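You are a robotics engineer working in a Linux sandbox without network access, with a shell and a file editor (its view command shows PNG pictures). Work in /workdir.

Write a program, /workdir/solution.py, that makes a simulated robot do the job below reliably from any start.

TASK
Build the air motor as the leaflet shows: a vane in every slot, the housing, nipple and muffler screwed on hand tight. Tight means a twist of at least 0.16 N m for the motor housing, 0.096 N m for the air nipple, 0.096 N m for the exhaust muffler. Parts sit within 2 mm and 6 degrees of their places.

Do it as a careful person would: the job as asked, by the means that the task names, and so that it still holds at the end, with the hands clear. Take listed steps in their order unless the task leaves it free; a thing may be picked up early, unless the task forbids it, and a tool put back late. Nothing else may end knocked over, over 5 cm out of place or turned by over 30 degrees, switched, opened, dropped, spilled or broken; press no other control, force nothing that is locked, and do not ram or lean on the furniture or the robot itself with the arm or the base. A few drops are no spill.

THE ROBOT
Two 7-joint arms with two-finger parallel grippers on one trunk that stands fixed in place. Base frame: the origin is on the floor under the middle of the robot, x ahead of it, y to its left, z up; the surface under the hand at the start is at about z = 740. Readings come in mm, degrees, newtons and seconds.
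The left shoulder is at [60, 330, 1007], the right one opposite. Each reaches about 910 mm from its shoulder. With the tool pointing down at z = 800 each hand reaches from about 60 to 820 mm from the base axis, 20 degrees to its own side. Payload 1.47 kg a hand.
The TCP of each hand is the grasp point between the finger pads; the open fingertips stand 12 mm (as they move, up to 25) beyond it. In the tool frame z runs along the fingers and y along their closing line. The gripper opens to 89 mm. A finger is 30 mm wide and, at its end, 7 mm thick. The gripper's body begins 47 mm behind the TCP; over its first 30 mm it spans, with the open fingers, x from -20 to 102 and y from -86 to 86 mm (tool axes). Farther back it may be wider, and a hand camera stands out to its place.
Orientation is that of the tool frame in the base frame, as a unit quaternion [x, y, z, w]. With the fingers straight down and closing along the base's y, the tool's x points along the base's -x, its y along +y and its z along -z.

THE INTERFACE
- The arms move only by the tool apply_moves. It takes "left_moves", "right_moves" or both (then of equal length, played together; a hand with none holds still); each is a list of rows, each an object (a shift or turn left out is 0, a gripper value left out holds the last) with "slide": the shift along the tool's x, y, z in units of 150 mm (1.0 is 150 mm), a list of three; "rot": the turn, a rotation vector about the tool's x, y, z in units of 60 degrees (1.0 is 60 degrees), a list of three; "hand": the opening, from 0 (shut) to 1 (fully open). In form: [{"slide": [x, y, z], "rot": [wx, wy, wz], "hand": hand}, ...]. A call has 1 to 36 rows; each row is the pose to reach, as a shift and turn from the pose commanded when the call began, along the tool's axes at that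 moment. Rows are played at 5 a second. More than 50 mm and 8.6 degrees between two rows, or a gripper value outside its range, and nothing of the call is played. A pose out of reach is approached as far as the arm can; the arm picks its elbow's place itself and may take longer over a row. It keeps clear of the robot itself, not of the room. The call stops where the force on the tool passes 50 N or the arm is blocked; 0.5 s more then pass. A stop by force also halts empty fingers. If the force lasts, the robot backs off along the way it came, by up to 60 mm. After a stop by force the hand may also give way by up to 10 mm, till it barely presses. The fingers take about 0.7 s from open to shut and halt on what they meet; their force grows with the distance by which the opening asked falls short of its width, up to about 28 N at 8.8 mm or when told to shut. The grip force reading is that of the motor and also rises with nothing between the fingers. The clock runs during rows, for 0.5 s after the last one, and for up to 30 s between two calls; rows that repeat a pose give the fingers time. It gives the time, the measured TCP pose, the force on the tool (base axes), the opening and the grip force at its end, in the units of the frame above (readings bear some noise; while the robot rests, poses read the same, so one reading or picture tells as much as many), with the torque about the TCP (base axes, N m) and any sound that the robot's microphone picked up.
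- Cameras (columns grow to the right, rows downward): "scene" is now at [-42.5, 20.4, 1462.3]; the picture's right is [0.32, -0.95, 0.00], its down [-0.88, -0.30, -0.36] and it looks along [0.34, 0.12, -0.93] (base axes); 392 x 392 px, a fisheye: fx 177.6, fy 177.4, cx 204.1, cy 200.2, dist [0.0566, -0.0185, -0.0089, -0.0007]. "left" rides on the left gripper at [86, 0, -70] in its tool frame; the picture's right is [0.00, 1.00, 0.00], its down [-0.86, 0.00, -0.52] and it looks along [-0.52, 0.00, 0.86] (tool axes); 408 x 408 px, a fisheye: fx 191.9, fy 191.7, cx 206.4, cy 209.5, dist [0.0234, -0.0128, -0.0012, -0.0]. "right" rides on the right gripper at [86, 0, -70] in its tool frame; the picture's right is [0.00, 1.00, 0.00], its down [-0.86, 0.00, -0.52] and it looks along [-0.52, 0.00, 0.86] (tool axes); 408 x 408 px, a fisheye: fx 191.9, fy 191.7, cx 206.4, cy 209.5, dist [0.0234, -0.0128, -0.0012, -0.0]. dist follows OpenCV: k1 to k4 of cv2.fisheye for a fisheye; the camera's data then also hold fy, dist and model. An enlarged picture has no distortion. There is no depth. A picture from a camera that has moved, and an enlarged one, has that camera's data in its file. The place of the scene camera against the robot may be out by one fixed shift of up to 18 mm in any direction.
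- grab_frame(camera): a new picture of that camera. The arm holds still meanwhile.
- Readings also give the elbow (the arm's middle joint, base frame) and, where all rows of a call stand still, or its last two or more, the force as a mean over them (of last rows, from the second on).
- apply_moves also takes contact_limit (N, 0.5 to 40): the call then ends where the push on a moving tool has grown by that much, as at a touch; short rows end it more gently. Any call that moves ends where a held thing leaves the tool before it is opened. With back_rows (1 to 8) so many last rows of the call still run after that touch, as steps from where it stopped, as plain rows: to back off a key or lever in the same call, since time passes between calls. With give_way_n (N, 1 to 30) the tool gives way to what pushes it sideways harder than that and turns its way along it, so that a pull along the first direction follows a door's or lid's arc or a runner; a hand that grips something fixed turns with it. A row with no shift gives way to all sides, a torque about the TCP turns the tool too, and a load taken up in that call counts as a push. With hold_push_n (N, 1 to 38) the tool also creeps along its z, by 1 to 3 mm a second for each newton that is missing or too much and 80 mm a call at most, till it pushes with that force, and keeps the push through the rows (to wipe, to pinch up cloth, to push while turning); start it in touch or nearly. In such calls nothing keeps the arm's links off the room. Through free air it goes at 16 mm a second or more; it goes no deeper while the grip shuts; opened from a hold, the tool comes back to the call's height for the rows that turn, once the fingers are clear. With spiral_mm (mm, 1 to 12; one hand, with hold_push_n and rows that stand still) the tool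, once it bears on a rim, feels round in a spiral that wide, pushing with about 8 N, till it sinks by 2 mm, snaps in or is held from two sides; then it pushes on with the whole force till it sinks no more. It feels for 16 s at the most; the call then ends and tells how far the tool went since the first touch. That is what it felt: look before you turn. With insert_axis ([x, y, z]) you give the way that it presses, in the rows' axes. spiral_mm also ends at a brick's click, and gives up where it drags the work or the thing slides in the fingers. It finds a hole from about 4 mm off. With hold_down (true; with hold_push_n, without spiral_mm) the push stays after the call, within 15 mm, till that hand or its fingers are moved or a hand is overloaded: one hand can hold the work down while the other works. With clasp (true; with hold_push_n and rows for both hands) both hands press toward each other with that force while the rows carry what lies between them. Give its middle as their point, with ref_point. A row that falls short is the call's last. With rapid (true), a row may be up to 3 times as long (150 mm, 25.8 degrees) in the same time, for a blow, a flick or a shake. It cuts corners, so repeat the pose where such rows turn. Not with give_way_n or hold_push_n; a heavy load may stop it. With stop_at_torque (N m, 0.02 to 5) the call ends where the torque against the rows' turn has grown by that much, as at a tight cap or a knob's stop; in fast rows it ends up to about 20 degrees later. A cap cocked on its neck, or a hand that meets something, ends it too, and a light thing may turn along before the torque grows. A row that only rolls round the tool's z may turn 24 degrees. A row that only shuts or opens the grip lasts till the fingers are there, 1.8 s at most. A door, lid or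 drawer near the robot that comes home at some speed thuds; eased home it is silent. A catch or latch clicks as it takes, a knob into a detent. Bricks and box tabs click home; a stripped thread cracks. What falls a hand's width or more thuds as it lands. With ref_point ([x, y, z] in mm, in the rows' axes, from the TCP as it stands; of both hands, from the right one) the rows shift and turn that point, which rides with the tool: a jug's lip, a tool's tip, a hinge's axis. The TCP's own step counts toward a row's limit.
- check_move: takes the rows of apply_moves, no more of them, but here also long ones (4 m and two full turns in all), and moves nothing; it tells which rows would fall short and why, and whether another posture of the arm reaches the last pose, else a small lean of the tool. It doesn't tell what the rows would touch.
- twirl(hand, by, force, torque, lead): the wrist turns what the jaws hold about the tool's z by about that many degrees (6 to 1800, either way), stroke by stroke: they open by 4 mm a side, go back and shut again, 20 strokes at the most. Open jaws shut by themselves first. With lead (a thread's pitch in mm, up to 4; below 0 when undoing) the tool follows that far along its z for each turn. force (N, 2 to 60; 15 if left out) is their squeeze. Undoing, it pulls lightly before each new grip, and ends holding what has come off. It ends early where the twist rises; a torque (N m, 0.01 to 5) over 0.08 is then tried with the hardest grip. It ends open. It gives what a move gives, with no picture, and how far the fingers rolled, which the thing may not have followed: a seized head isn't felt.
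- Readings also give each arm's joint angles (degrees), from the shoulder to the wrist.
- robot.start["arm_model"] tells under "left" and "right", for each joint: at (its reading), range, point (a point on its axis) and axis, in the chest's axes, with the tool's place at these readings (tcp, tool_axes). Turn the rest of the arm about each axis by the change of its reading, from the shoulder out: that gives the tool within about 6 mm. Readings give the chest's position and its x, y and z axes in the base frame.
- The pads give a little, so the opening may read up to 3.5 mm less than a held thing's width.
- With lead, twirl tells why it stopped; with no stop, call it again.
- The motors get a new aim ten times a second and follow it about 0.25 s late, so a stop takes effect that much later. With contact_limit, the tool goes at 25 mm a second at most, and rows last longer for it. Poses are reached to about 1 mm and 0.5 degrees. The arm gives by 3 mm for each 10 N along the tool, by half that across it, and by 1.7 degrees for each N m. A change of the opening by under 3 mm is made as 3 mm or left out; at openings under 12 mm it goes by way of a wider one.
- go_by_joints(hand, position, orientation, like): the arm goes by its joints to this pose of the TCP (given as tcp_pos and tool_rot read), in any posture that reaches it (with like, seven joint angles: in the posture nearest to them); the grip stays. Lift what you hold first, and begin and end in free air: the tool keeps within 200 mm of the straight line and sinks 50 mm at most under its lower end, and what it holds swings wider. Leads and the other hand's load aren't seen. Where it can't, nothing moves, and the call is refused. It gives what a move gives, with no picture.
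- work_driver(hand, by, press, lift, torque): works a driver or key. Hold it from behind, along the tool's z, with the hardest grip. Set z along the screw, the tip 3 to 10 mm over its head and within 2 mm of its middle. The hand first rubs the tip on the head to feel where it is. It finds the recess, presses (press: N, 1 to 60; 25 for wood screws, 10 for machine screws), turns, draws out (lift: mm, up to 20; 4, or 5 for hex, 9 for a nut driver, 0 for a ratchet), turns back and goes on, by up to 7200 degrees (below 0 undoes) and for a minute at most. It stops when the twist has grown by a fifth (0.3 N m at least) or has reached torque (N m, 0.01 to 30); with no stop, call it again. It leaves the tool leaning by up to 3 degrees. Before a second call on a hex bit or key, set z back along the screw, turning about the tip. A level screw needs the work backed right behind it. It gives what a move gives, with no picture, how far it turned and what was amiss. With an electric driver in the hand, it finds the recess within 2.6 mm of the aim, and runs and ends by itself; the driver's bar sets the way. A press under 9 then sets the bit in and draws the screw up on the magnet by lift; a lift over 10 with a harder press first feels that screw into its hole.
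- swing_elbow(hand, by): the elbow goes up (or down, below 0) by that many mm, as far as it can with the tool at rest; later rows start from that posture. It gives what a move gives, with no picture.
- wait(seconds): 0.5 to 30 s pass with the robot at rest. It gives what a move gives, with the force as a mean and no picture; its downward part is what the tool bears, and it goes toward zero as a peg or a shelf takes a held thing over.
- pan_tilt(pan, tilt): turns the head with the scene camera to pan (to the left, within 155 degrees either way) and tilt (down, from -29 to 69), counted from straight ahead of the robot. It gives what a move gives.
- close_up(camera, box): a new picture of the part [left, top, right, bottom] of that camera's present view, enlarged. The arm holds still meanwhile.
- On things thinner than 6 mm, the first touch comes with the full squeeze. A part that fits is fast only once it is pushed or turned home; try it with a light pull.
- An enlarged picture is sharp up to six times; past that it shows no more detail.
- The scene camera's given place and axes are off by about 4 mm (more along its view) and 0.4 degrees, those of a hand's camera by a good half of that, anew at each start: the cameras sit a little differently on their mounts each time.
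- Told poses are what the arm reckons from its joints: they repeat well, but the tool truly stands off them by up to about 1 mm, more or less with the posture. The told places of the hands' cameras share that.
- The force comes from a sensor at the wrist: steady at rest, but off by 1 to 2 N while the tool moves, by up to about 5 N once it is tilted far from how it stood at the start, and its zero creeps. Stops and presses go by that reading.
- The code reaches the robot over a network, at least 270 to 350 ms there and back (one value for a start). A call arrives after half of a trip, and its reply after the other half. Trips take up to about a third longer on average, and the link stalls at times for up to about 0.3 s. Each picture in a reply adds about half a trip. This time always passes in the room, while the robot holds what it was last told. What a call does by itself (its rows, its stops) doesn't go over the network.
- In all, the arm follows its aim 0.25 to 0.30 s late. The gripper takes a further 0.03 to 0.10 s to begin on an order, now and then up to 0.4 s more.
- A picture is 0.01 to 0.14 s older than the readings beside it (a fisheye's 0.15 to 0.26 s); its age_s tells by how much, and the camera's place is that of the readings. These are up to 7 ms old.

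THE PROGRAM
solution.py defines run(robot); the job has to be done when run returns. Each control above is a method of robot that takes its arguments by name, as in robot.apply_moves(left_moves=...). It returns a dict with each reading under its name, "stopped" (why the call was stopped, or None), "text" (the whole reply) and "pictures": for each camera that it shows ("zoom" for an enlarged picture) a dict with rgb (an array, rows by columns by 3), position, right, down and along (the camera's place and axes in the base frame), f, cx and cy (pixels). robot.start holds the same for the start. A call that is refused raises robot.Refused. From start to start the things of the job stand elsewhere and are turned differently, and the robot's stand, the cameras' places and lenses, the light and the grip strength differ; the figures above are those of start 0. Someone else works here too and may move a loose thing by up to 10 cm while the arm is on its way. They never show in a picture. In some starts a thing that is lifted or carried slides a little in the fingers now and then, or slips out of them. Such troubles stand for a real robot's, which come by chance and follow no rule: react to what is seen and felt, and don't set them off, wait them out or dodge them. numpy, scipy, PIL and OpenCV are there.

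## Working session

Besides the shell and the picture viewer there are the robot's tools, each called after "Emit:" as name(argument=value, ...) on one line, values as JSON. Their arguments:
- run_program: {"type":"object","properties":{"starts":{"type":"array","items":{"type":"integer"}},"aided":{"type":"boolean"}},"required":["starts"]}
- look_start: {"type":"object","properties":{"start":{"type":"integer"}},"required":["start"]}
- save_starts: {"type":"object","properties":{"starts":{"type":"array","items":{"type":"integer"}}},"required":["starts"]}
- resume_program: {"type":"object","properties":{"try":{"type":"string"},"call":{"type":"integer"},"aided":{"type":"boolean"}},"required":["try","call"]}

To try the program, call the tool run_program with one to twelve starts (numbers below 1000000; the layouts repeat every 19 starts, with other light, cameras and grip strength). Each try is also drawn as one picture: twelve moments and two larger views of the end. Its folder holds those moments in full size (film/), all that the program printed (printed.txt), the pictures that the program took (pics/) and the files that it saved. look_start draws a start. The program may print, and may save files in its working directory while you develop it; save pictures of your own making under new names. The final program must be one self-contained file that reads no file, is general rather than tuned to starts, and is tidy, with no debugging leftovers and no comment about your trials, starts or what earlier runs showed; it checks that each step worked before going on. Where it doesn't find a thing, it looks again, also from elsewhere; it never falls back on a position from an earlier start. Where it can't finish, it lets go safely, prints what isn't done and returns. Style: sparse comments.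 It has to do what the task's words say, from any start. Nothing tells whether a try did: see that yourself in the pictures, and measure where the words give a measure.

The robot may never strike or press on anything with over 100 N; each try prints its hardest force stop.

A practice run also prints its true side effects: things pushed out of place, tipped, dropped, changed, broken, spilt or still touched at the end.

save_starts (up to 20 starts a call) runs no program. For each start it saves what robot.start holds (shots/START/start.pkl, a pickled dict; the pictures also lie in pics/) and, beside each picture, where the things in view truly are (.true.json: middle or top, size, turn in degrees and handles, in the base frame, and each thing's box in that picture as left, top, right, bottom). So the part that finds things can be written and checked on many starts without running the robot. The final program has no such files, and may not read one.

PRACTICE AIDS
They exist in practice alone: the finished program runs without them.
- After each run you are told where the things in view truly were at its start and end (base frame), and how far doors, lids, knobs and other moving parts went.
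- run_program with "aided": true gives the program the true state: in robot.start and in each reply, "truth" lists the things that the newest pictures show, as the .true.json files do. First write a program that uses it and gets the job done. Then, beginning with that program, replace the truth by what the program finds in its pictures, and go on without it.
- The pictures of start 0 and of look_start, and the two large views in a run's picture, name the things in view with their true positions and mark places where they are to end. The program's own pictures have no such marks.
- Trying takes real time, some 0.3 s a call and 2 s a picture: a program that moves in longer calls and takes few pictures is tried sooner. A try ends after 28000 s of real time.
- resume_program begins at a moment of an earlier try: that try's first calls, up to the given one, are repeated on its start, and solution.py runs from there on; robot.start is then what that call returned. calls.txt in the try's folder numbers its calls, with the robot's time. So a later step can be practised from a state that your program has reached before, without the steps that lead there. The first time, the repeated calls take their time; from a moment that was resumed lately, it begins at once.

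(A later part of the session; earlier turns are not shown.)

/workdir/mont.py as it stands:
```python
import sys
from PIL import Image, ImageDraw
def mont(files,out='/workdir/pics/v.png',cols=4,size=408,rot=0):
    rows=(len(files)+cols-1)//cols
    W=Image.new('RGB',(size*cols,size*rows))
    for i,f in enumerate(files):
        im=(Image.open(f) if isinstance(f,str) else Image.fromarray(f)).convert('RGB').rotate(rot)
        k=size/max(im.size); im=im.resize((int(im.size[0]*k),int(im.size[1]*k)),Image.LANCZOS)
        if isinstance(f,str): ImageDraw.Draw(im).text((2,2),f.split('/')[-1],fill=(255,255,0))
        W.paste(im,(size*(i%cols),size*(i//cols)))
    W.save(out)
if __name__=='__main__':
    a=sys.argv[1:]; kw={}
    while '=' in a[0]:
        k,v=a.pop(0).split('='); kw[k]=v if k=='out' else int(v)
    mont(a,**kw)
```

Emit:
run_program(starts=[35,36,37,38])

```text
start 35: the program ran to its end; ended at 1455 s after 845 calls; force stops 0; side effects: none; picture: runs/026_start35/film.png
truly, at the start (base frame, mm): motor bearing middle [530.0, -133.0, 768.0], turned -90.0 degrees; motor bearing middle [530.0, -189.0, 768.0], turned -90.0 degrees; cylinder liner middle [318.0, 320.0, 758.0], turned 69.0 degrees; slotted rotor middle [428.0, -270.0, 780.0], turned -34.0 degrees; rotor vane middle [410.0, 415.0, 762.0], turned 0.0 degrees; rotor vane middle [410.0, 379.0, 762.0], turned 0.0 degrees; rotor vane middle [410.0, 343.0, 762.0], turned 0.0 degrees; rotor vane middle [410.0, 307.0, 762.0], turned 0.0 degrees; rotor vane middle [410.0, 271.0, 762.0], turned 0.0 degrees; rotor vane middle [410.0, 235.0, 762.0], turned 0.0 degrees; end plate middle [362.0, 153.0, 747.0], turned 45.0 degrees; motor housing middle [436.0, -166.0, 774.0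], turned 79.0 degrees; air nipple middle [586.0, -268.0, 748.0], turned -33.0 degrees; exhaust muffler middle [549.0, -347.0, 748.0], turned 83.0 degrees; motor manifold middle [520.0, 80.0, 777.0], turned -90.0 degrees; motor leaflet middle [707.0, 371.0, 873.0], turned -81.0 degrees
truly, at the end (base frame, mm): motor bearing middle [519.0, 81.0, 770.0], turned 119.0 degrees; motor bearing middle [519.0, 82.0, 820.0], turned 1.0 degrees; cylinder liner middle [519.0, 82.0, 792.0], turned -89.0 degrees; slotted rotor middle [519.0, 82.0, 806.0], turned -46.0 degrees; rotor vane middle [505.0, 85.0, 792.0], turned -16.0 degrees; rotor vane middle [509.0, 71.0, 792.0], turned 44.0 degrees; rotor vane middle [530.0, 92.0, 792.0], turned 44.0 degrees; rotor vane middle [515.0, 96.0, 792.0], turned 104.0 degrees; end plate middle [519.0, 82.0, 817.0], turned -89.0 degrees; motor housing middle [519.0, 81.0, 797.0], turned -99.0 degrees; air nipple middle [518.0, 147.0, 775.0], turned 15.0 degrees; exhaust muffler middle [520.0, 15.0, 774.0], turned 120.0 degrees; filter lid middle [395.0, 750.0, 754.0], turned -90.0 degrees; oil dipstick middle [535.0, 732.0, 785.0], turned -90.0 degrees; motor leaflet middle [707.0, 371.0, 873.0], turned -81.0 degrees; acorn nut middle [465.0, 785.0, 750.0], turned -90.0 degrees
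The air motor is built.
steps 17 troubles 2

start 36: the program ran to its end; ended at 1008 s after 607 calls; force stops 0; side effects: none; picture: runs/026_start36/film.png
truly, at the start (base frame, mm): motor bearing middle [630.0, -233.0, 768.0], turned -90.0 degrees; motor bearing middle [630.0, -289.0, 768.0], turned -90.0 degrees; cylinder liner middle [402.0, 129.0, 758.0], turned -47.0 degrees; slotted rotor middle [448.0, -9.0, 780.0], turned 164.0 degrees; rotor vane middle [510.0, 315.0, 762.0], turned 0.0 degrees; rotor vane middle [510.0, 279.0, 762.0], turned 0.0 degrees; rotor vane middle [510.0, 243.0, 762.0], turned 0.0 degrees; rotor vane middle [510.0, 207.0, 762.0], turned 0.0 degrees; rotor vane middle [510.0, 171.0, 762.0], turned 0.0 degrees; rotor vane middle [510.0, 135.0, 762.0], turned 0.0 degrees; end plate middle [651.0, 323.0, 747.0], turned 25.0 degrees; motor housing middle [515.0, -136.0, 774.0], turned -158.0 degrees; air nipple middle [503.0, -281.0, 748.0], turned -169.0 degrees; exhaust muffler middle [417.0, -299.0, 748.0], turned 52.0 degrees; motor manifold middle [620.0, -20.0, 777.0], turned -90.0 degrees; motor leaflet middle [807.0, 202.0, 873.0], turned -91.0 degrees
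truly, at the end (base frame, mm): motor bearing middle [620.0, -20.0, 770.0], turned -90.0 degrees; motor bearing middle [630.0, -289.0, 768.0], turned -90.0 degrees; cylinder liner middle [620.0, -20.0, 792.0], turned -91.0 degrees; slotted rotor middle [620.0, -20.0, 806.0], turned -45.0 degrees; end plate middle [651.0, 323.0, 747.0], turned 25.0 degrees; motor housing middle [515.0, -136.0, 774.0], turned -158.0 degrees; air nipple middle [503.0, -281.0, 748.0], turned -169.0 degrees; exhaust muffler middle [417.0, -299.0, 748.0], turned 52.0 degrees; filter lid middle [495.0, 650.0, 754.0], turned -90.0 degrees; filter element middle [495.0, 730.0, 751.0], turned -90.0 degrees; oil dipstick middle [635.0, 632.0, 785.0], turned -90.0 degrees; acorn nut middle [565.0, 685.0, 750.0], turned -90.0 degrees
Not done: vane 6 and all after it (the vane is not to be seen).
steps 9 troubles 3

start 37: the program ran to its end; ended at 348 s after 207 calls; force stops 0; side effects: none; picture: runs/026_start37/film.png
truly, at the start (base frame, mm): motor bearing middle [680.0, -133.0, 768.0], turned -90.0 degrees; motor bearing middle [680.0, -189.0, 768.0], turned -90.0 degrees; cylinder liner middle [651.0, 326.0, 758.0], turned -3.0 degrees; slotted rotor middle [622.0, -285.0, 780.0], turned 60.0 degrees; rotor vane middle [560.0, 415.0, 762.0], turned 0.0 degrees; rotor vane middle [560.0, 379.0, 762.0], turned 0.0 degrees; rotor vane middle [560.0, 343.0, 762.0], turned 0.0 degrees; rotor vane middle [560.0, 307.0, 762.0], turned 0.0 degrees; rotor vane middle [560.0, 271.0, 762.0], turned 0.0 degrees; rotor vane middle [560.0, 235.0, 762.0], turned 0.0 degrees; end plate middle [574.0, 106.0, 747.0], turned -48.0 degrees; motor housing middle [555.0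, -79.0, 774.0], turned -21.0 degrees; air nipple middle [541.0, -157.0, 748.0], turned 110.0 degrees; exhaust muffler middle [692.0, -335.0, 748.0], turned 153.0 degrees; motor manifold middle [670.0, 80.0, 777.0], turned -90.0 degrees
truly, at the end (base frame, mm): motor bearing middle [670.0, 80.0, 774.0], turned -58.0 degrees; motor bearing middle [680.0, -189.0, 768.0], turned -90.0 degrees; cylinder liner middle [651.0, 326.0, 758.0], turned -3.0 degrees; slotted rotor middle [622.0, -285.0, 780.0], turned 60.0 degrees; end plate middle [574.0, 106.0, 747.0], turned -48.0 degrees; motor housing middle [555.0, -79.0, 774.0], turned -21.0 degrees; air nipple middle [541.0, -157.0, 748.0], turned 110.0 degrees; exhaust muffler middle [692.0, -335.0, 748.0], turned 153.0 degrees
Not done: first bearing and all after it (no hand can bring the bearing to its place).
steps 1 troubles 8

start 38: the program ran to its end; ended at 1358 s after 673 calls; force stops 0; side effects: none; picture: runs/026_start38/film.png
truly, at the start (base frame, mm): motor bearing middle [680.0, -233.0, 768.0], turned -90.0 degrees; motor bearing middle [680.0, -289.0, 768.0], turned -90.0 degrees; cylinder liner middle [516.0, 429.0, 758.0], turned -164.0 degrees; slotted rotor middle [559.0, -49.0, 780.0], turned -48.0 degrees; rotor vane middle [560.0, 315.0, 762.0], turned 0.0 degrees; rotor vane middle [560.0, 279.0, 762.0], turned 0.0 degrees; rotor vane middle [560.0, 243.0, 762.0], turned 0.0 degrees; rotor vane middle [560.0, 207.0, 762.0], turned 0.0 degrees; rotor vane middle [560.0, 171.0, 762.0], turned 0.0 degrees; rotor vane middle [560.0, 135.0, 762.0], turned 0.0 degrees; end plate middle [765.0, 365.0, 747.0], turned 85.0 degrees; motor housing middle [468.0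, -106.0, 774.0], turned 153.0 degrees; air nipple middle [545.0, -195.0, 748.0], turned 137.0 degrees; exhaust muffler middle [571.0, -130.0, 748.0], turned -61.0 degrees; motor manifold middle [670.0, -20.0, 777.0], turned -90.0 degrees
truly, at the end (base frame, mm): motor bearing middle [670.0, -20.0, 770.0], turned 92.0 degrees; motor bearing middle [680.0, -289.0, 768.0], turned -90.0 degrees; cylinder liner middle [650.0, -60.0, 787.0], turned -56.0 degrees; slotted rotor middle [559.0, -49.0, 780.0], turned -48.0 degrees; end plate middle [765.0, 365.0, 747.0], turned 85.0 degrees; motor housing middle [468.0, -106.0, 774.0], turned 153.0 degrees; air nipple middle [545.0, -195.0, 748.0], turned 137.0 degrees; exhaust muffler middle [571.0, -130.0, 748.0], turned -61.0 degrees; filter lid middle [545.0, 650.0, 754.0], turned -90.0 degrees; filter element middle [545.0, 730.0, 751.0], turned -90.0 degrees
Not done: liner and all after it (the liner is not to be seen).
steps 2 troubles 4
```

```bash
cd /workdir; cut -c1-200 runs/026_start35/log.txt | grep -n "=====\|TROUBLE\|SEAT\|SOUND\|STOP\|strokes\|tighten" | head -120
```

```text
1:[0 0s] ===== 0 finding the parts
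13:[48 79s] ===== 1 first bearing
32:[80 135s] SEAT bearing 26.49 26.0
33:[80 135s] ===== 2 liner
50:[106 182s] SEAT liner 34.13 34.0
51:[106 182s] ===== 3 rotor
70:[136 236s] SEAT rotor 26.65 26.6
71:[136 236s] ===== 4 vane 1
96:[179 314s] SEAT vane 8.49 7.6
97:[179 314s] ===== 5 vane 2
104:[194 344s] TROUBLE the vane is not in the fingers as it was
127:[242 424s] SEAT vane 7.14 7.6
128:[242 424s] ===== 6 vane 3
145:[267 464s] SEAT vane 7.9 7.6
146:[267 464s] ===== 7 vane 4
163:[298 511s] SEAT vane 7.61 7.6
164:[298 511s] ===== 8 vane 5
181:[326 553s] SEAT vane 7.17 7.6
182:[326 553s] ===== 9 vane 6
199:[352 592s] SEAT vane 9.48 7.6
200:[352 592s] ===== 10 end plate
217:[378 638s] SEAT end plate 70.56 70.0
218:[378 638s] ===== 11 second bearing
237:[411 694s] SEAT bearing 77.66 76.0
242:[422 711s] SEAT bearing 76.48 76.0
243:[422 711s] ===== 12 putting on the housing
263:[452 765s] SEAT housing 29.41 27.3
264:[452 765s] ===== 13 screwing down the housing
266:[452 765s] strokes left -204.04 92
281:[514 881s] tighten 64.7 0.25 0.28
282:[515 883s] tighten 64.7 0.28 0.28
283:[516 884s] tighten 64.7 0.31 0.28
286:[520 888s] SEAT housing 24.11 22.6
287:[520 888s] ===== 14 putting on the nipple
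312:[565 978s] SEAT nipple 17.6 17.7
313:[565 978s] ===== 15 screwing down the nipple
315:[565 978s] strokes left -59.5 54
337:[673 1151s] tighten 16.9 0.11 0.16
338:[674 1152s] tighten 16.9 0.11 0.16
339:[675 1154s] tighten 16.9 0.11 0.16
340:[676 1155s] tighten 17.2 0.15 0.16
341:[677 1157s] tighten 17.2 0.16 0.16
342:[678 1158s] tighten 17.2 0.14 0.16
343:[679 1160s] tighten 17.2 0.27 0.16
346:[683 1164s] SEAT nipple 13.92 13.8
347:[683 1164s] ===== 16 putting on the muffler
351:[687 1179s] TROUBLE the muffler is not where it was
378:[745 1290s] SEAT muffler 17.91 17.7
379:[745 1290s] ===== 17 screwing down the muffler
381:[745 1290s] strokes left -239.45 54
402:[832 1433s] tighten 16.9 0.11 0.15
403:[833 1434s] tighten 16.9 0.13 0.15
404:[834 1436s] tighten 17.2 0.12 0.15
405:[835 1437s] tighten 17.2 0.15 0.15
406:[836 1439s] tighten 17.2 0.14 0.15
407:[837 1440s] tighten 17.2 0.26 0.15
410:[841 1444s] SEAT muffler 14.97 13.8
```

View /workdir/runs/026_start35/film.png

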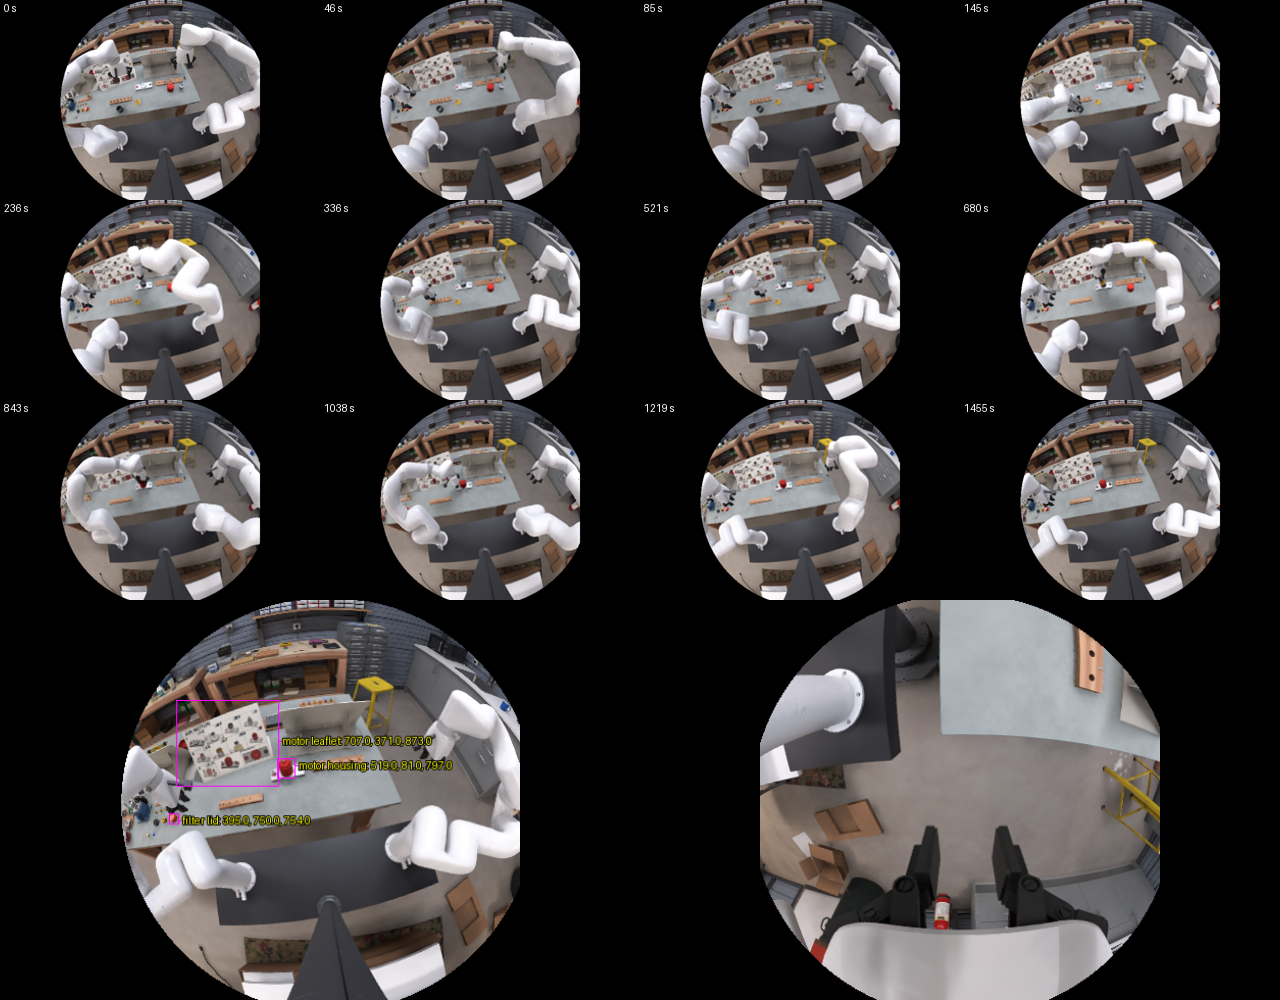

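```bash
cd /workdir && ls runs/026_start35 | grep -v "^o[0-9]\|^state"; cut -c1-220 runs/026_start37/log.txt | sed -n 1,90p
```

```text
calls.txt
film
film.png
log.txt
pics
printed.txt
solution.py
views.pkl
[0 0s] ===== 0 finding the parts
[0 0s] STATE 
[24 38s] confirm housing 0.87 [555.60 -78.03 740.00] h39.2 z(-0.0,-0.0) d [0. 0. 0.] r [-0. -0. -0.]
[25 38s] confirm end plate 0.17 [700.46 -325.30 740.01] h-132.6 z(-0.0,0.0) d [0. 0. 0.] r [ 0. -0. -0.]
[26 38s] confirm liner 0.31 [619.58 -278.82 740.00] h-46.4 z(0.0,-0.0) d [0. 0. 0.] r [-0. -0.  0.]
[27 38s] confirm liner 0.20 [535.92 -141.08 740.00] h-24.4 z(0.0,-0.0) d [0. 0. 0.] r [-0. -0. -0.]
[28 38s] confirm rotor 0.90 [622.86 -285.30 740.00] h29.8 z(0.0,-0.0) d [0. 0. 0.] r [-0. -0.  0.]
[29 38s] confirm muffler 0.70 [684.63 -354.45 750.30] h153.9 z(25.1,51.2) d [0. 0. 0.] r [-0. -0. -0.]
[30 38s] confirm nipple 0.39 [521.14 -163.75 748.58] h109.9 z(53.9,19.5) d [0. 0. 0.] r [-0. -0.  0.]
[39 60s] inspect nipple 0.47 [521.01 -163.52 748.72] h110.0 z(53.8,19.6) seed [ 541.87 -156.23  740.  ]
[43 71s] confirm end plate 0.98 [575.23 106.64 740.04] h131.7 z(0.0,-0.0) d [0. 0. 0.] r [ 0. -0. -0.]
[44 71s] confirm liner 0.32 [619.94 -245.64 740.00] h44.5 z(-0.0,0.0) d [0. 0. 0.] r [ 0. -0. -0.]
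[49 83s] confirm liner 0.88 [651.42 327.75 739.98] h176.9 z(-0.0,-0.0) d [0. 0. 0.] r [-0.  0. -0.]
[49 83s] ===== 1 first bearing
[49 83s] STATE 
[49 83s] plan bearing right [682.59 -129.00 794.17] h-120.0 z(7.4,12.8) [672.56 84.75 801.56] h-105.3 z(3.9,14.3)
[53 98s] see bearing 0.91 [680.76 -132.02 764.06] h0.2 z(-0.0,-0.1) d [-0.07 42.52 24.05] r [ 0.1 -0.   0.2]
[55 102s] down off [0.28 0.29 0.08] [-0.4  0.1  0.3] F [-0.1 -0.2  0.7] 
[57 105s] grip off [-0.22 -0.61 -0.22] [0.2 0.1 0.2] F [-0.4 -0.2  0.6] 25.5 
[60 110s] slid 0.92 0.93
[60 110s] held bearing 0.92 [671.78 81.10 822.03] h29.4 z(-0.3,-0.4) d [ 0.1  -0.   -0.51] r [ 0.2 -0.4 -0.1]
[61 110s] see manifold 0.85 [670.20 80.41 740.01] h90.0 z(-0.0,-0.0) d [-1.43 -0.95  0.01] r [ 0.  -0.   0.2]
[61 110s] align off [1.5  0.49 0.04] [ 0.4 -0.2 -0.6] F [-0.3  0.2  0.4] 1.74 
[64 115s] slid 0.93 0.93
[64 115s] held bearing 0.93 [670.70 80.74 779.97] h29.9 z(0.1,0.2) d [ 0.24 -0.01 -0.28] r [ 0.1  0.1 -0. ]
[65 115s] see manifold 0.88 [670.42 80.35 740.72] h89.9 z(-0.0,0.0) d [ 0.22 -0.06  0.7 ] r [-0. -0. -0.]
[65 115s] align off [0.39 0.47 0.24] [-0.2  0.1 -0. ] F [0.  0.  0.5] 0.49 
[70 124s] lower off [ 0.58 -0.32  3.44] [0.1 0.1 0.3] F [-0.2  0.   1.1] 32.83 stopped in row 9 (right hand): the force on the tool changed by as much as was asked; the commanded pose now lies on the row's line, as far a
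[72 129s] lower off [ 0.68 -0.12  3.34] [ 0.  -0.4 -0.3] F [0.3 0.1 1. ] 32.74 stopped in row 5 (right hand): the force on the tool changed by as much as was asked; the commanded pose now lies on the row's line, as far a
[75 132s] slid 0.91 0.91
[75 132s] held bearing 0.91 [670.59 80.04 785.90] h30.1 z(0.1,0.1) d [ 0.18  0.   -0.2 ] r [ 0.   0.1 -0. ]
[76 132s] see manifold 0.87 [670.58 80.37 740.70] h89.9 z(-0.1,0.0) d [ 0.16  0.02 -0.01] r [-0. -0.  0.]
[76 132s] align off [ 0.17 -0.32  6.19] [-0.1  0.2  0.2] F [ 0.  -0.1 -0.1] 0.36 
[81 141s] lower off [0.26 0.58 3.89] [0.3 0.1 0.2] F [-0.2 -0.5  1.1] 33.27 stopped in row 9 (right hand): the force on the tool changed by as much as was asked; the commanded pose now lies on the row's line, as far alon
[83 146s] lower off [0.16 0.68 3.69] [ 0.1 -0.2 -0.3] F [0.2 0.5 1.6] 33.09 stopped in row 5 (right hand): the force on the tool changed by as much as was asked; the commanded pose now lies on the row's line, as far alon
[86 148s] slid 0.92 0.92
[86 148s] held bearing 0.92 [670.04 80.79 779.65] h30.1 z(-0.1,0.0) d [ 0.07 -0.03 -0.08] r [ 0.  0. -0.]
[87 148s] see manifold 0.86 [670.31 80.52 740.60] h89.9 z(-0.1,0.0) d [-0.27  0.15 -0.11] r [-0.  0. -0.]
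[87 148s] align off [-0.26 -0.47  0.06] [ 0.  -0.1  0.2] F [-0.2  0.   0.4] 0.5 
[92 157s] lower off [0.53 0.04 3.96] [-0.  -0.1  0.2] F [-0.2  0.   1.1] 33.36 stopped in row 9 (right hand): the force on the tool changed by as much as was asked; the commanded pose now lies on the row's line, as far a
[94 162s] lower off [0.43 0.04 3.86] [-0.  -0.1  0.2] F [ 0.4 -0.4  1.3] 33.26 stopped in row 5 (right hand): the force on the tool changed by as much as was asked; the commanded pose now lies on the row's line, as far a
[97 166s] see manifold 0.85 [670.53 80.08 740.25] h89.9 z(-0.1,0.1) d [ 0.22 -0.43 -0.35] r [-0. -0.  0.]
[98 166s] see bearing 0.48 [670.07 79.55 770.83] h29.9 z(-0.1,-0.5) d [-0.58  0.41 30.58] r [0.6 0.  0. ]
[98 166s] SEAT bearing None 26.0
[98 166s] TROUBLE the bearing is not on its seat
[109 188s] inspect bearing 0.84 [670.60 81.33 769.71] h27.6 z(-8.7,-14.0) seed [670.48  80.12 772.25]
[109 188s] TROUBLE no hand can bring the bearing to its place
[114 196s] confirm bearing 0.92 [645.23 80.71 766.84] h-89.9 z(-57.3,-0.1) d [0. 0. 0.] r [-0. -0. -0.]
[123 209s] inspect bearing 0.39 [648.22 92.87 769.05] h-132.0 z(-42.5,38.3) seed [641.23  80.71 754.  ]
[127 215s] confirm bearing 0.96 [676.79 78.73 760.66] h-109.6 z(-25.7,8.6) d [0. 0. 0.] r [-0. -0. -0.]
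[136 228s] inspect bearing 0.89 [671.13 81.29 769.89] h-84.4 z(-10.4,-14.0) seed [674.99  79.33 754.  ]
[136 228s] TROUBLE no hand can bring the bearing to its place
[141 237s] confirm bearing 0.69 [674.35 82.49 760.55] h-57.3 z(-23.1,-15.0) d [0. 0. 0.] r [-0.  0. -0.]
[150 250s] inspect bearing 0.83 [670.91 81.46 769.78] h-57.3 z(-9.2,-14.1) seed [672.74  81.45 754.  ]
[150 250s] TROUBLE no hand can bring the bearing to its place
[155 260s] confirm bearing 0.60 [671.79 82.76 760.55] h-21.7 z(-9.5,-25.1) d [0. 0. 0.] r [ 0.  0. -0.]
[164 272s] inspect bearing 0.90 [670.98 81.37 769.07] h-0.8 z(-8.8,-13.1) seed [671.13  81.01 754.  ]
[164 272s] TROUBLE no hand can bring the bearing to its place
[169 281s] confirm bearing 0.69 [674.43 82.21 760.56] h-59.8 z(-23.5,-13.7) d [0. 0. 0.] r [ 0. -0.  0.]
[178 293s] inspect bearing 0.84 [670.94 81.22 769.13] h-86.5 z(-9.6,-12.4) seed [672.79  81.25 754.  ]
[178 293s] TROUBLE no hand can bring the bearing to its place
[183 302s] confirm bearing 0.61 [673.20 83.80 760.54] h-31.7 z(-14.7,-23.7) d [0. 0. 0.] r [ 0. -0. -0.]
[192 315s] inspect bearing 0.81 [670.82 81.21 769.29] h-0.9 z(-8.3,-12.7) seed [672.18  82.14 754.  ]
[192 315s] TROUBLE no hand can bring the bearing to its place
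[196 324s] confirm bearing 0.68 [673.53 83.87 760.56] h-39.0 z(-17.7,-21.1) d [0. 0. 0.] r [ 0.  0. -0.]
[205 336s] inspect bearing 0.83 [670.91 81.48 769.82] h-30.1 z(-9.1,-14.3) seed [672.29  82.4  754.  ]
[205 336s] TROUBLE no hand can bring the bearing to its place
```

```bash
cd /workdir && cut -c1-200 runs/026_start38/log.txt | sed -n 12,110p
```

```text
[56 100s] ===== 1 first bearing
[56 100s] STATE 
[56 100s] plan bearing right [679.25 -235.98 792.50] h-90.1 z(-0.0,0.0) [671.25 -18.79 799.92] h-90.1 z(0.0,-0.0)
[60 114s] see bearing 0.97 [679.94 -233.32 763.97] h-2.2 z(0.0,-0.0) d [ 0.69 45.16 23.99] r [ 0. -0. -2.]
[66 123s] down off [-0.04 -0.58 -0.59] [ 0.1  0.2 -0.2] F [-0.3  0.2  0.4] 
[69 127s] grip off [-0.44  0.52  0.41] [-0.3 -0.4  0.3] F [-0.2  0.1  0.3] 25.8 
[72 136s] slid 0.84 0.85
[72 136s] held bearing 0.84 [670.89 -18.42 821.39] h179.9 z(-0.3,0.2) d [0.38 0.04 0.18] r [-0.3 -0.2 -0. ]
[73 136s] see manifold 0.87 [669.56 -21.25 739.05] h89.7 z(0.1,0.1) d [-1.69 -2.46 -0.95] r [-0.1  0.1 -0.2]
[73 136s] align off [1.04 2.82 0.35] [-0.2 -0.3  0.2] F [-0.3  0.1  0. ] 3.0 
[78 143s] see manifold 0.85 [669.08 -21.05 738.92] h89.8 z(0.2,0.1) d [-0.48  0.19 -0.13] r [-0.   0.1  0. ]
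[78 143s] align off [ 0.35 -0.15 -0.32] [-0.3  0.2  0.2] F [-0.7  0.6 -0.2] 0.38 
[81 147s] slid 0.72 0.73
[81 147s] held bearing 0.72 [670.03 -20.80 777.88] h179.4 z(-0.2,-0.1) d [-0.12  0.01  0.12] r [-0.1 -0.1 -0. ]
[82 147s] see manifold 0.87 [669.88 -20.90 739.69] h89.7 z(0.2,0.2) d [0.8  0.16 0.78] r [-0.1  0.  -0. ]
[82 147s] align off [-0.22 -0.21 -0.82] [ 0.3 -0.4 -0.3] F [-0.4  0.1  0.1] 0.03 
[83 151s] lower off [-0.49  0.32  0.28] [-0.3 -0.1  0.2] F [-0.3  0.5  0.8] 29.68 
[86 155s] see manifold 0.85 [669.76 -21.30 739.55] h89.7 z(0.2,0.3) d [-0.12 -0.4  -0.15] r [-0.1 -0.   0. ]
[87 155s] see bearing 0.85 [670.06 -20.56 766.65] h179.7 z(0.4,-0.1) d [ 0.61 -0.21 27.1 ] r [ 0.4  0.2 -0. ]
[87 155s] SEAT bearing 27.1 26.0
[87 155s] ===== 2 liner
[87 155s] STATE 
[87 155s] plan liner left [515.08 431.27 777.48] h32.5 z(-0.0,0.0) [670.00 -20.96 811.01] h104.7 z(-0.2,-0.3)
[91 168s] see liner 0.71 [514.87 429.54 740.02] h15.9 z(0.0,-0.0) d [-0.2  -1.74  0.  ] r [-0.   0.  -1.6]
[95 175s] down off [ 0.01 -0.12  0.22] [-0.2 -0.3  0.1] F [0.  0.1 0.2] 
[97 178s] grip off [-0.29  0.08  0.12] [0.1 0.3 0.1] F [0.4 0.1 0.8] 57.4 
[99 180s] STOP stopped in row 18 (left hand): the held thing left the tool; the commanded pose is now the measured one
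[99 185s] TROUBLE the left arm stopped on its way: stopped in row 18 (left hand): the held thing left the tool; the commanded pose is now the measured one
[102 188s] see manifold 0.80 [670.06 -20.42 740.49] h89.9 z(0.2,0.2) d [0.3  0.88 0.94] r [ 0.  -0.   0.2]
[103 188s] see liner 0.21 [670.33 -20.53 774.59] h88.8 z(-0.0,1.0) d [-0.25 -0.17 34.1 ] r [-0.8 -0.2 -1.1]
[103 188s] SEAT liner None 34.0
[103 188s] TROUBLE the liner is not on its seat
[115 211s] inspect liner 0.19 [669.54 -22.67 768.88] h148.2 z(-4.2,9.8) seed [670.16 -20.28 780.49]
[119 217s] confirm liner 0.40 [603.91 -34.28 769.06] h-96.0 z(57.0,-6.0) d [0. 0. 0.] r [-0.  0. -0.]
[120 217s] confirm liner 0.29 [787.97 -329.77 769.14] h-109.4 z(-54.0,19.0) d [0. 0. 0.] r [0. 0. 0.]
[121 217s] confirm liner 0.47 [789.12 -67.85 769.28] h88.4 z(0.1,57.3) d [0. 0. 0.] r [ 0. -0. -0.]
[122 217s] confirm liner 0.30 [640.05 -50.28 771.11] h-84.5 z(57.0,5.5) d [0. 0. 0.] r [0. 0. 0.]
[123 217s] confirm liner 0.24 [581.02 -65.52 805.37] h-179.2 z(-0.8,57.3) d [0. 0. 0.] r [0. 0. 0.]
[132 238s] inspect liner 0.28 [788.17 -55.96 766.39] h77.6 z(-57.0,-5.4) seed [789.16 -49.86 740.  ]
[141 257s] inspect liner 0.23 [613.32 -59.42 757.02] h122.1 z(48.3,30.4) seed [621.81 -36.16 740.  ]
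[145 269s] confirm liner 0.36 [664.11 -70.57 768.61] h31.7 z(-57.2,-3.7) d [0. 0. 0.] r [-0. -0. -0.]
[146 269s] confirm liner 0.45 [393.66 -79.61 769.62] h-90.4 z(-3.0,57.2) d [0. 0. 0.] r [-0. -0. -0.]
[147 269s] confirm liner 0.45 [782.34 -67.93 769.40] h86.4 z(0.1,57.3) d [0. 0. 0.] r [-0. -0.  0.]
[148 269s] confirm liner 0.00 [664.92 -82.93 742.00] h0.0 z(0.0,0.0) d [0. 0. 0.] r [0. 0. 0.]
[149 269s] confirm liner 0.17 [782.22 -254.94 769.66] h0.9 z(-56.7,7.8) d [0. 0. 0.] r [-0. -0.  0.]
[158 291s] inspect liner 0.25 [371.41 -73.35 756.17] h-3.3 z(57.2,1.8) seed [392.72 -61.65 740.  ]
[167 310s] inspect liner 0.27 [635.59 -59.30 782.99] h60.8 z(57.1,-5.0) seed [646.15 -71.75 740.  ]
[171 322s] confirm liner 0.24 [786.72 -330.98 768.88] h82.8 z(-56.9,6.7) d [0. 0. 0.] r [ 0. -0. -0.]
[172 322s] confirm liner 0.09 [456.33 -270.22 769.07] h-23.3 z(57.2,-2.3) d [0. 0. 0.] r [ 0.  0. -0.]
[173 322s] confirm liner 0.35 [784.37 -157.76 769.17] h4.6 z(-55.0,-15.9) d [0. 0. 0.] r [0. 0. 0.]
[182 340s] inspect liner 0.32 [793.36 -162.00 761.46] h23.9 z(-57.0,-4.5) seed [ 767.08 -162.76  740.  ]
[186 346s] confirm liner 0.37 [664.21 -45.46 769.05] h32.8 z(-53.9,19.5) d [0. 0. 0.] r [ 0. -0.  0.]
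[187 346s] confirm liner 0.66 [386.59 -13.08 769.00] h-98.1 z(9.3,56.5) d [0. 0. 0.] r [-0.  0. -0.]
[188 346s] confirm liner 0.38 [788.68 -68.72 769.44] h76.4 z(-1.1,57.3) d [0. 0. 0.] r [ 0. -0. -0.]
[189 346s] confirm liner 0.00 [653.02 -82.18 742.00] h0.0 z(0.0,0.0) d [0. 0. 0.] r [0. 0. 0.]
[190 346s] confirm liner 0.33 [567.13 -30.50 793.69] h1.2 z(57.2,-1.5) d [0. 0. 0.] r [-0.  0. -0.]
[200 374s] inspect liner 0.14 [376.04 19.64 763.25] h138.6 z(57.0,5.2) seed [389.5    4.69 740.  ]
[210 398s] inspect liner 0.00 [647.29 -39.33 740.00] h0.0 z(0.0,0.0) seed [647.29 -39.33 740.  ]
[219 417s] inspect liner 0.17 [588.83 -2.64 779.46] h48.4 z(35.2,-45.2) seed [585.1  -30.96 764.  ]
[224 433s] confirm liner 0.07 [463.59 382.47 768.11] h178.9 z(1.1,57.2) d [0. 0. 0.] r [ 0. -0. -0.]
[225 433s] confirm liner 0.46 [392.53 206.52 768.85] h113.2 z(11.3,-56.2) d [0. 0. 0.] r [0. 0. 0.]
[234 448s] inspect liner 0.20 [371.32 170.99 776.77] h-45.1 z(57.2,-1.4) seed [396.08 188.88 740.  ]
[238 460s] confirm liner 0.00 [619.45 -51.12 740.00] h0.0 z(0.0,0.0) d [0. 0. 0.] r [0. 0. 0.]
[239 460s] confirm liner 0.53 [381.54 -17.92 768.85] h80.2 z(10.4,56.3) d [0. 0. 0.] r [-0.  0.  0.]
[240 460s] confirm liner 0.34 [772.10 -144.64 769.60] h69.4 z(19.5,53.8) d [0. 0. 0.] r [-0.  0.  0.]
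[241 460s] confirm liner 0.00 [653.20 -78.76 742.00] h0.0 z(0.0,0.0) d [0. 0. 0.] r [0. 0. 0.]
[251 485s] inspect liner 0.25 [793.19 -144.06 759.36] h-54.7 z(-57.1,-4.5) seed [ 778.24 -127.74  740.  ]
[256 502s] confirm liner 0.21 [660.22 -72.01 769.38] h96.6 z(-56.9,-6.6) d [0. 0. 0.] r [-0. -0.  0.]
[257 502s] confirm liner 0.23 [377.45 -100.99 768.95] h137.7 z(57.0,5.6) d [0. 0. 0.] r [-0.  0.  0.]
[258 502s] confirm liner 0.32 [784.15 -155.16 768.77] h-87.7 z(-1.3,57.3) d [0. 0. 0.] r [ 0. -0. -0.]
[259 502s] confirm liner 0.40 [642.67 -57.00 770.52] h98.7 z(56.6,8.7) d [0. 0. 0.] r [-0.  0. -0.]
[269 528s] inspect liner 0.29 [652.26 -67.96 754.44] h113.1 z(0.8,0.3) seed [660.46 -54.28 742.  ]
[278 545s] inspect liner 0.27 [791.44 -151.11 765.91] h-53.6 z(-57.1,-5.2) seed [ 783.76 -137.16  740.  ]
[283 560s] confirm liner 0.29 [375.91 56.06 769.23] h-39.3 z(57.0,5.3) d [0. 0. 0.] r [ 0.  0. -0.]
[284 560s] confirm liner 0.32 [635.75 -52.86 769.10] h-36.8 z(34.3,45.9) d [0. 0. 0.] r [-0.  0. -0.]
[285 560s] confirm liner 0.00 [539.73 -25.26 740.00] h0.0 z(0.0,0.0) d [0. 0. 0.] r [0. 0. 0.]
[286 560s] confirm liner 0.43 [665.70 3.85 768.81] h-72.8 z(-56.8,-7.7) d [0. 0. 0.] r [0. 0. 0.]
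[295 579s] inspect liner 0.00 [647.86 1.44 740.00] h0.0 z(0.0,0.0) seed [647.86   1.44 740.  ]
[299 589s] confirm liner 0.59 [375.42 203.28 768.92] h124.7 z(32.9,-46.9) d [0. 0. 0.] r [-0.  0. -0.]
[308 603s] inspect liner 0.18 [368.91 177.38 778.38] h-15.4 z(57.0,-3.4) seed [385.75 188.54 740.  ]
[313 619s] confirm liner 0.29 [597.64 -44.70 768.78] h-73.2 z(-54.9,-16.5) d [0. 0. 0.] r [-0. -0.  0.]
[314 619s] confirm liner 0.00 [669.11 -115.51 740.00] h0.0 z(0.0,0.0) d [0. 0. 0.] r [0. 0. 0.]
[315 619s] confirm liner 0.36 [402.82 -86.25 768.69] h66.0 z(52.3,-23.3) d [0. 0. 0.] r [ 0. -0.  0.]
[316 619s] confirm liner 0.54 [650.61 -56.20 771.20] h-62.6 z(30.0,-48.8) d [0. 0. 0.] r [ 0. -0.  0.]
[317 619s] confirm liner 0.00 [544.95 -36.65 742.00] h0.0 z(0.0,0.0) d [0. 0. 0.] r [0. 0. 0.]
[326 642s] inspect liner 0.25 [653.04 -65.29 754.59] h127.1 z(0.5,-0.6) seed [660.04 -71.53 742.  ]
[335 663s] inspect liner 0.35 [449.01 -105.01 761.45] h169.7 z(-57.1,4.5) seed [419.26 -93.58 740.  ]
[339 674s] confirm liner 0.41 [662.32 -56.01 768.64] h-108.5 z(-54.3,18.2) d [0. 0. 0.] r [-0. -0.  0.]
[340 674s] confirm liner 0.34 [380.31 -98.26 769.13] h-137.1 z(33.4,46.6) d [0. 0. 0.] r [-0.  0. -0.]
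[341 674s] confirm liner 0.32 [780.59 -159.53 769.06] h91.8 z(-2.2,57.2) d [0. 0. 0.] r [-0. -0. -0.]
[342 674s] confirm liner 0.47 [642.07 -60.65 770.91] h-80.5 z(56.5,9.5) d [0. 0. 0.] r [ 0. -0.  0.]
[343 674s] confirm liner 0.32 [552.10 -33.06 793.07] h-133.8 z(41.3,-39.7) d [0. 0. 0.] r [ 0. -0. -0.]
[352 696s] inspect liner 0.31 [652.50 -65.67 754.18] h31.8 z(-0.9,-0.3) seed [645.25 -50.3  740.  ]
[361 716s] inspect liner 0.23 [369.67 -97.51 779.64] h-3.1 z(57.2,-0.6) seed [390.79 -83.64 740.  ]
[370 735s] inspect liner 0.17 [548.52 -26.78 791.24] h1.4 z(1.4,-57.2) seed [565.09 -45.53 764.  ]
[374 747s] confirm liner 0.15 [439.26 -349.51 768.57] h82.4 z(-56.8,7.6) d [0. 0. 0.] r [-0.  0. -0.]
[375 747s] confirm liner 0.45 [394.71 -244.01 769.20] h52.0 z(35.5,44.9) d [0. 0. 0.] r [-0.  0.  0.]
[376 747s] confirm liner 0.30 [788.48 -333.07 768.05] h85.9 z(-6.2,-56.9) d [0. 0. 0.] r [ 0. -0. -0.]
[385 764s] inspect liner 0.23 [444.52 -232.62 761.57] h-122.2 z(-57.2,-2.4) seed [ 405.87 -229.9   740.  ]
```

```bash
cd /workdir && python3 mont.py cols=3 size=520 runs/026_start38/o103.jpg runs/026_start38/o122.jpg runs/026_start38/o145.jpg runs/026_start38/o259.jpg runs/026_start38/o316.jpg runs/026_start38/o342.jpg
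```

```text
(no output)
```

View /workdir/pics/v.png

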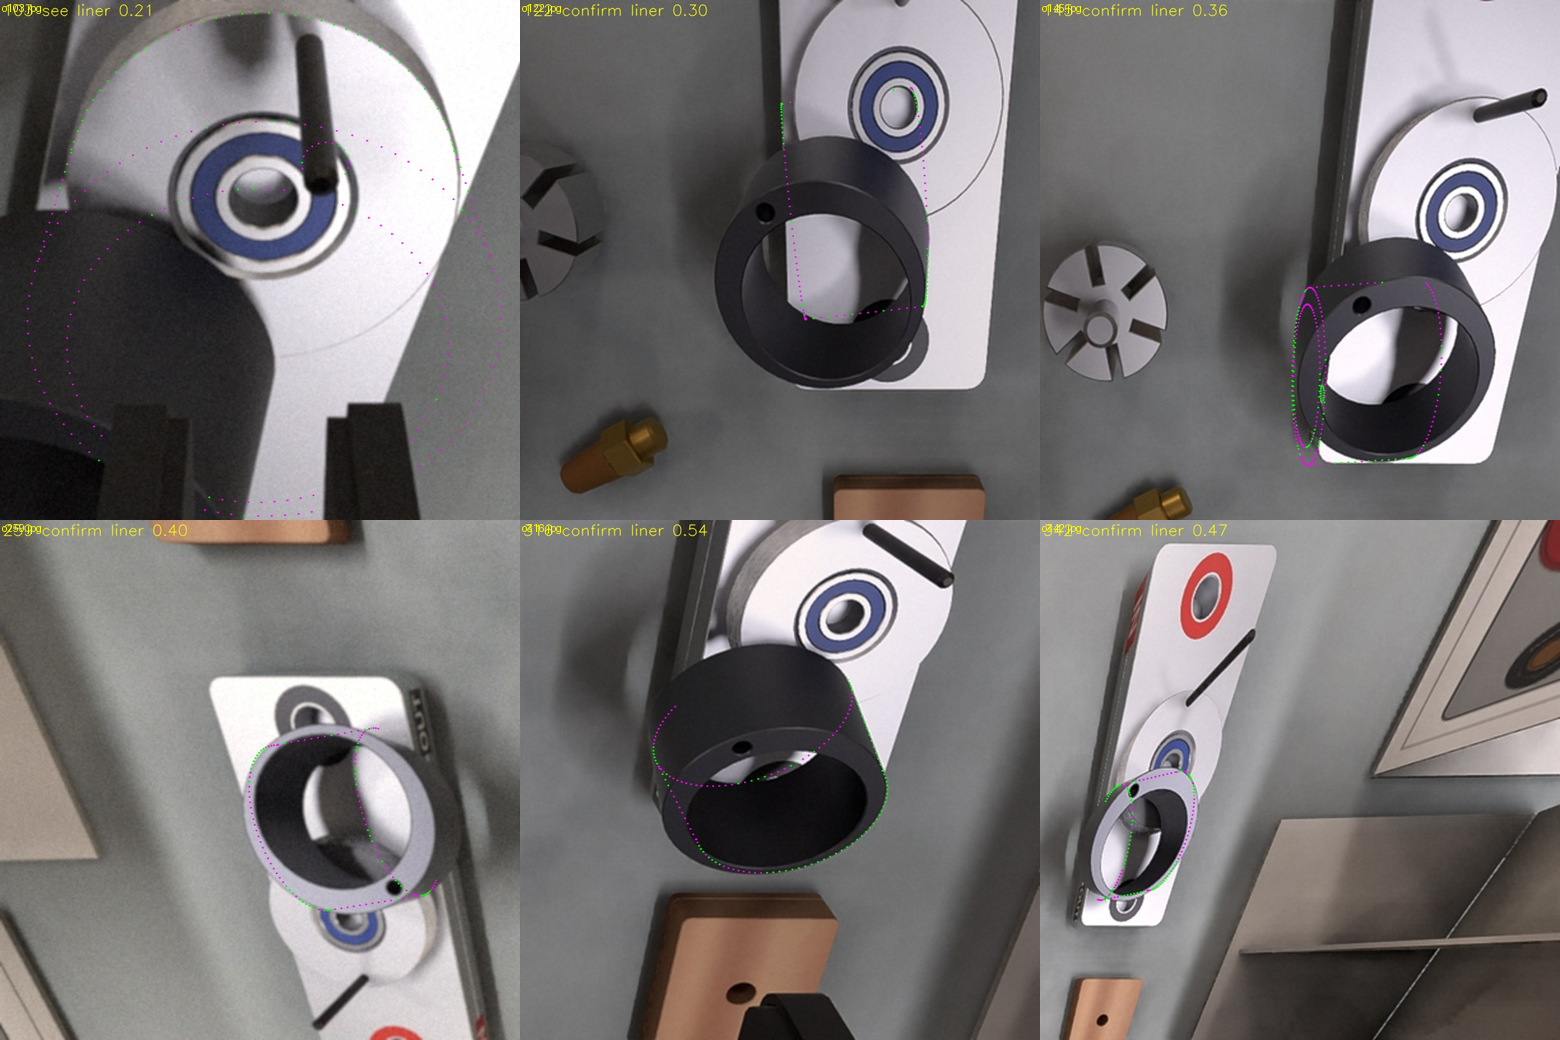

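```bash
cd /workdir && cut -c1-180 runs/026_start36/log.txt | grep -n "=====\|TROUBLE\|SEAT\|SOUND\|STOP"; cut -c1-200 runs/026_start35/log.txt | sed -n 97,127p
```

```text
1:[0 0s] ===== 0 finding the parts
12:[39 69s] ===== 1 first bearing
29:[65 116s] SEAT bearing 26.18 26.0
30:[65 116s] ===== 2 liner
47:[90 166s] SEAT liner 34.36 34.0
48:[90 166s] ===== 3 rotor
65:[114 218s] SEAT rotor 28.14 26.6
66:[114 218s] ===== 4 vane 1
91:[156 286s] SEAT vane 9.24 7.6
92:[156 286s] ===== 5 vane 2
131:[232 394s] SEAT vane 8.44 7.6
132:[232 394s] ===== 6 vane 3
149:[257 436s] SEAT vane 7.25 7.6
150:[257 436s] ===== 7 vane 4
170:[288 483s] SEAT vane 8.26 7.6
171:[288 483s] ===== 8 vane 5
188:[318 535s] SEAT vane 9.94 7.6
189:[318 535s] ===== 9 vane 6
206:[348 585s] SEAT vane None 7.6
207:[348 585s] TROUBLE the vane is not on its seat
245:[482 806s] TROUBLE the vane is not to be seen
283:[605 999s] TROUBLE the vane is not to be seen
[179 314s] ===== 5 vane 2
[179 314s] STATE 
[179 314s] plan vane left [419.06 379.15 796.03] h0.0 z(0.0,-0.0) [543.18 73.25 835.59] h-15.9 z(0.2,0.0)
[182 326s] see vane 0.90 [409.96 378.55 743.93] h-0.2 z(0.2,0.1) d [-0.1  53.4   3.94] r [-0.1  0.2 -0.3]
[188 335s] down off [-0.32  0.35 -0.07] [-0.2  0.1 -0.1] F [-0.3 -0.4 -0.2] 
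[191 338s] grip off [ 0.68 -0.65  0.13] [ 0.3 -0.  -0.2] F [-0.3  0.2 -0.1] 2.9 
[194 344s] held vane 0.00 [530.66 91.39 837.66] h44.0 z(-0.5,-0.3) d [-0.3  -0.4  -0.02] r [0.2 0.3 0.3]
[194 344s] TROUBLE the vane is not in the fingers as it was
[197 350s] held vane 0.00 [390.66 49.70 774.66] h44.1 z(-0.5,-0.3) d [-0.28 -0.27 -0.02] r [0.2 0.2 0.3]
[198 356s] lower off [ 0.34 -0.16  7.71] [ 0. -0. -0.] F [-0.2 -0.4  0.4] -0.29 stopped in row 23 (left hand): the force on the tool changed by as much as was asked; the commanded pose now lies on the
[206 368s] confirm vane 0.52 [391.60 50.96 740.00] h42.6 z(0.0,-0.0) d [0. 0. 0.] r [-0.  0.  0.]
[207 368s] confirm vane 0.00 [528.38 -74.97 754.00] h0.0 z(0.0,0.0) d [0. 0. 0.] r [0. 0. 0.]
[208 368s] confirm vane 0.00 [502.92 -78.02 742.00] h0.0 z(0.0,0.0) d [0. 0. 0.] r [0. 0. 0.]
[209 368s] confirm vane 0.00 [502.31 -50.21 748.00] h0.0 z(0.0,0.0) d [0. 0. 0.] r [0. 0. 0.]
[218 384s] inspect vane 0.68 [392.04 50.77 739.51] h43.9 z(-0.5,-0.7) seed [391.61  50.95 740.  ]
[218 384s] plan vane left [385.09 43.93 791.51] h-136.1 z(0.5,0.7) [504.04 63.42 835.44] h-135.9 z(0.2,0.0)
[221 396s] see vane 0.95 [391.83 50.78 739.51] h44.0 z(-0.5,-0.6) d [-0.22  0.    0.01] r [-0.1 -0.   0.1]
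[224 401s] down off [ 0.32  0.26 -0.42] [-0.2 -0.4 -0.3] F [ 0.  -0.4 -0.5] 
[227 405s] grip off [0.32 0.36 0.48] [ 0.4 -0.   0.2] F [-0.2 -0.3 -0.2] 2.9 
[230 410s] held vane 0.79 [511.19 69.93 836.05] h43.8 z(-0.7,0.2) d [-0.47 -0.36 -0.06] r [ 0.1 -0.4  0.2]
[231 410s] see manifold 0.98 [519.99 80.07 739.42] h90.0 z(-0.2,-0.0) d [-0.15  0.52 -0.25] r [ 0.  -0.  -0.1]
[232 410s] see rotor 0.92 [520.56 80.41 766.02] h44.0 z(-0.2,-0.0) d [ 0.36 -0.68 26.6 ] r [ 0.   0.  -0.1]
[232 410s] align off [ 0.8  -0.29  0.05] [-0.2 -0.4 -0.2] F [-0.1 -0.2 -0.1] 1.31 
[235 414s] see manifold 0.99 [520.08 80.14 739.77] h90.0 z(-0.2,-0.1) d [0.09 0.07 0.36] r [ 0.1 -0.  -0. ]
[236 414s] see rotor 0.85 [520.77 80.42 766.38] h43.5 z(-0.2,-0.1) d [ 0.32 -0.8  26.6 ] r [-0.  -0.  -0.4]
[236 414s] align off [-0.25 -0.36  0.01] [ 0.4 -0.2  0.2] F [-0.1 -0.1 -0.4] 0.14 
[237 420s] lower off [-0.1  -0.41  0.81] [-0.3  0.2  0.1] F [-0.4 -0.3  0.2] 15.86 
[240 424s] see manifold 0.98 [520.31 79.98 739.92] h89.9 z(-0.3,-0.1) d [ 0.23 -0.16  0.14] r [ 0.  -0.  -0.1]
[241 424s] see rotor 0.87 [521.07 80.40 766.51] h43.8 z(-0.3,-0.1) d [ 0.48 -0.88 26.59] r [0.  0.  0.4]
[242 424s] see vane 0.80 [510.12 69.61 773.58] h45.5 z(-0.3,0.4) d [-15.34  -0.22   7.14] r [-0.6 -0.   1.7]
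[242 424s] SEAT vane 7.14 7.6
```

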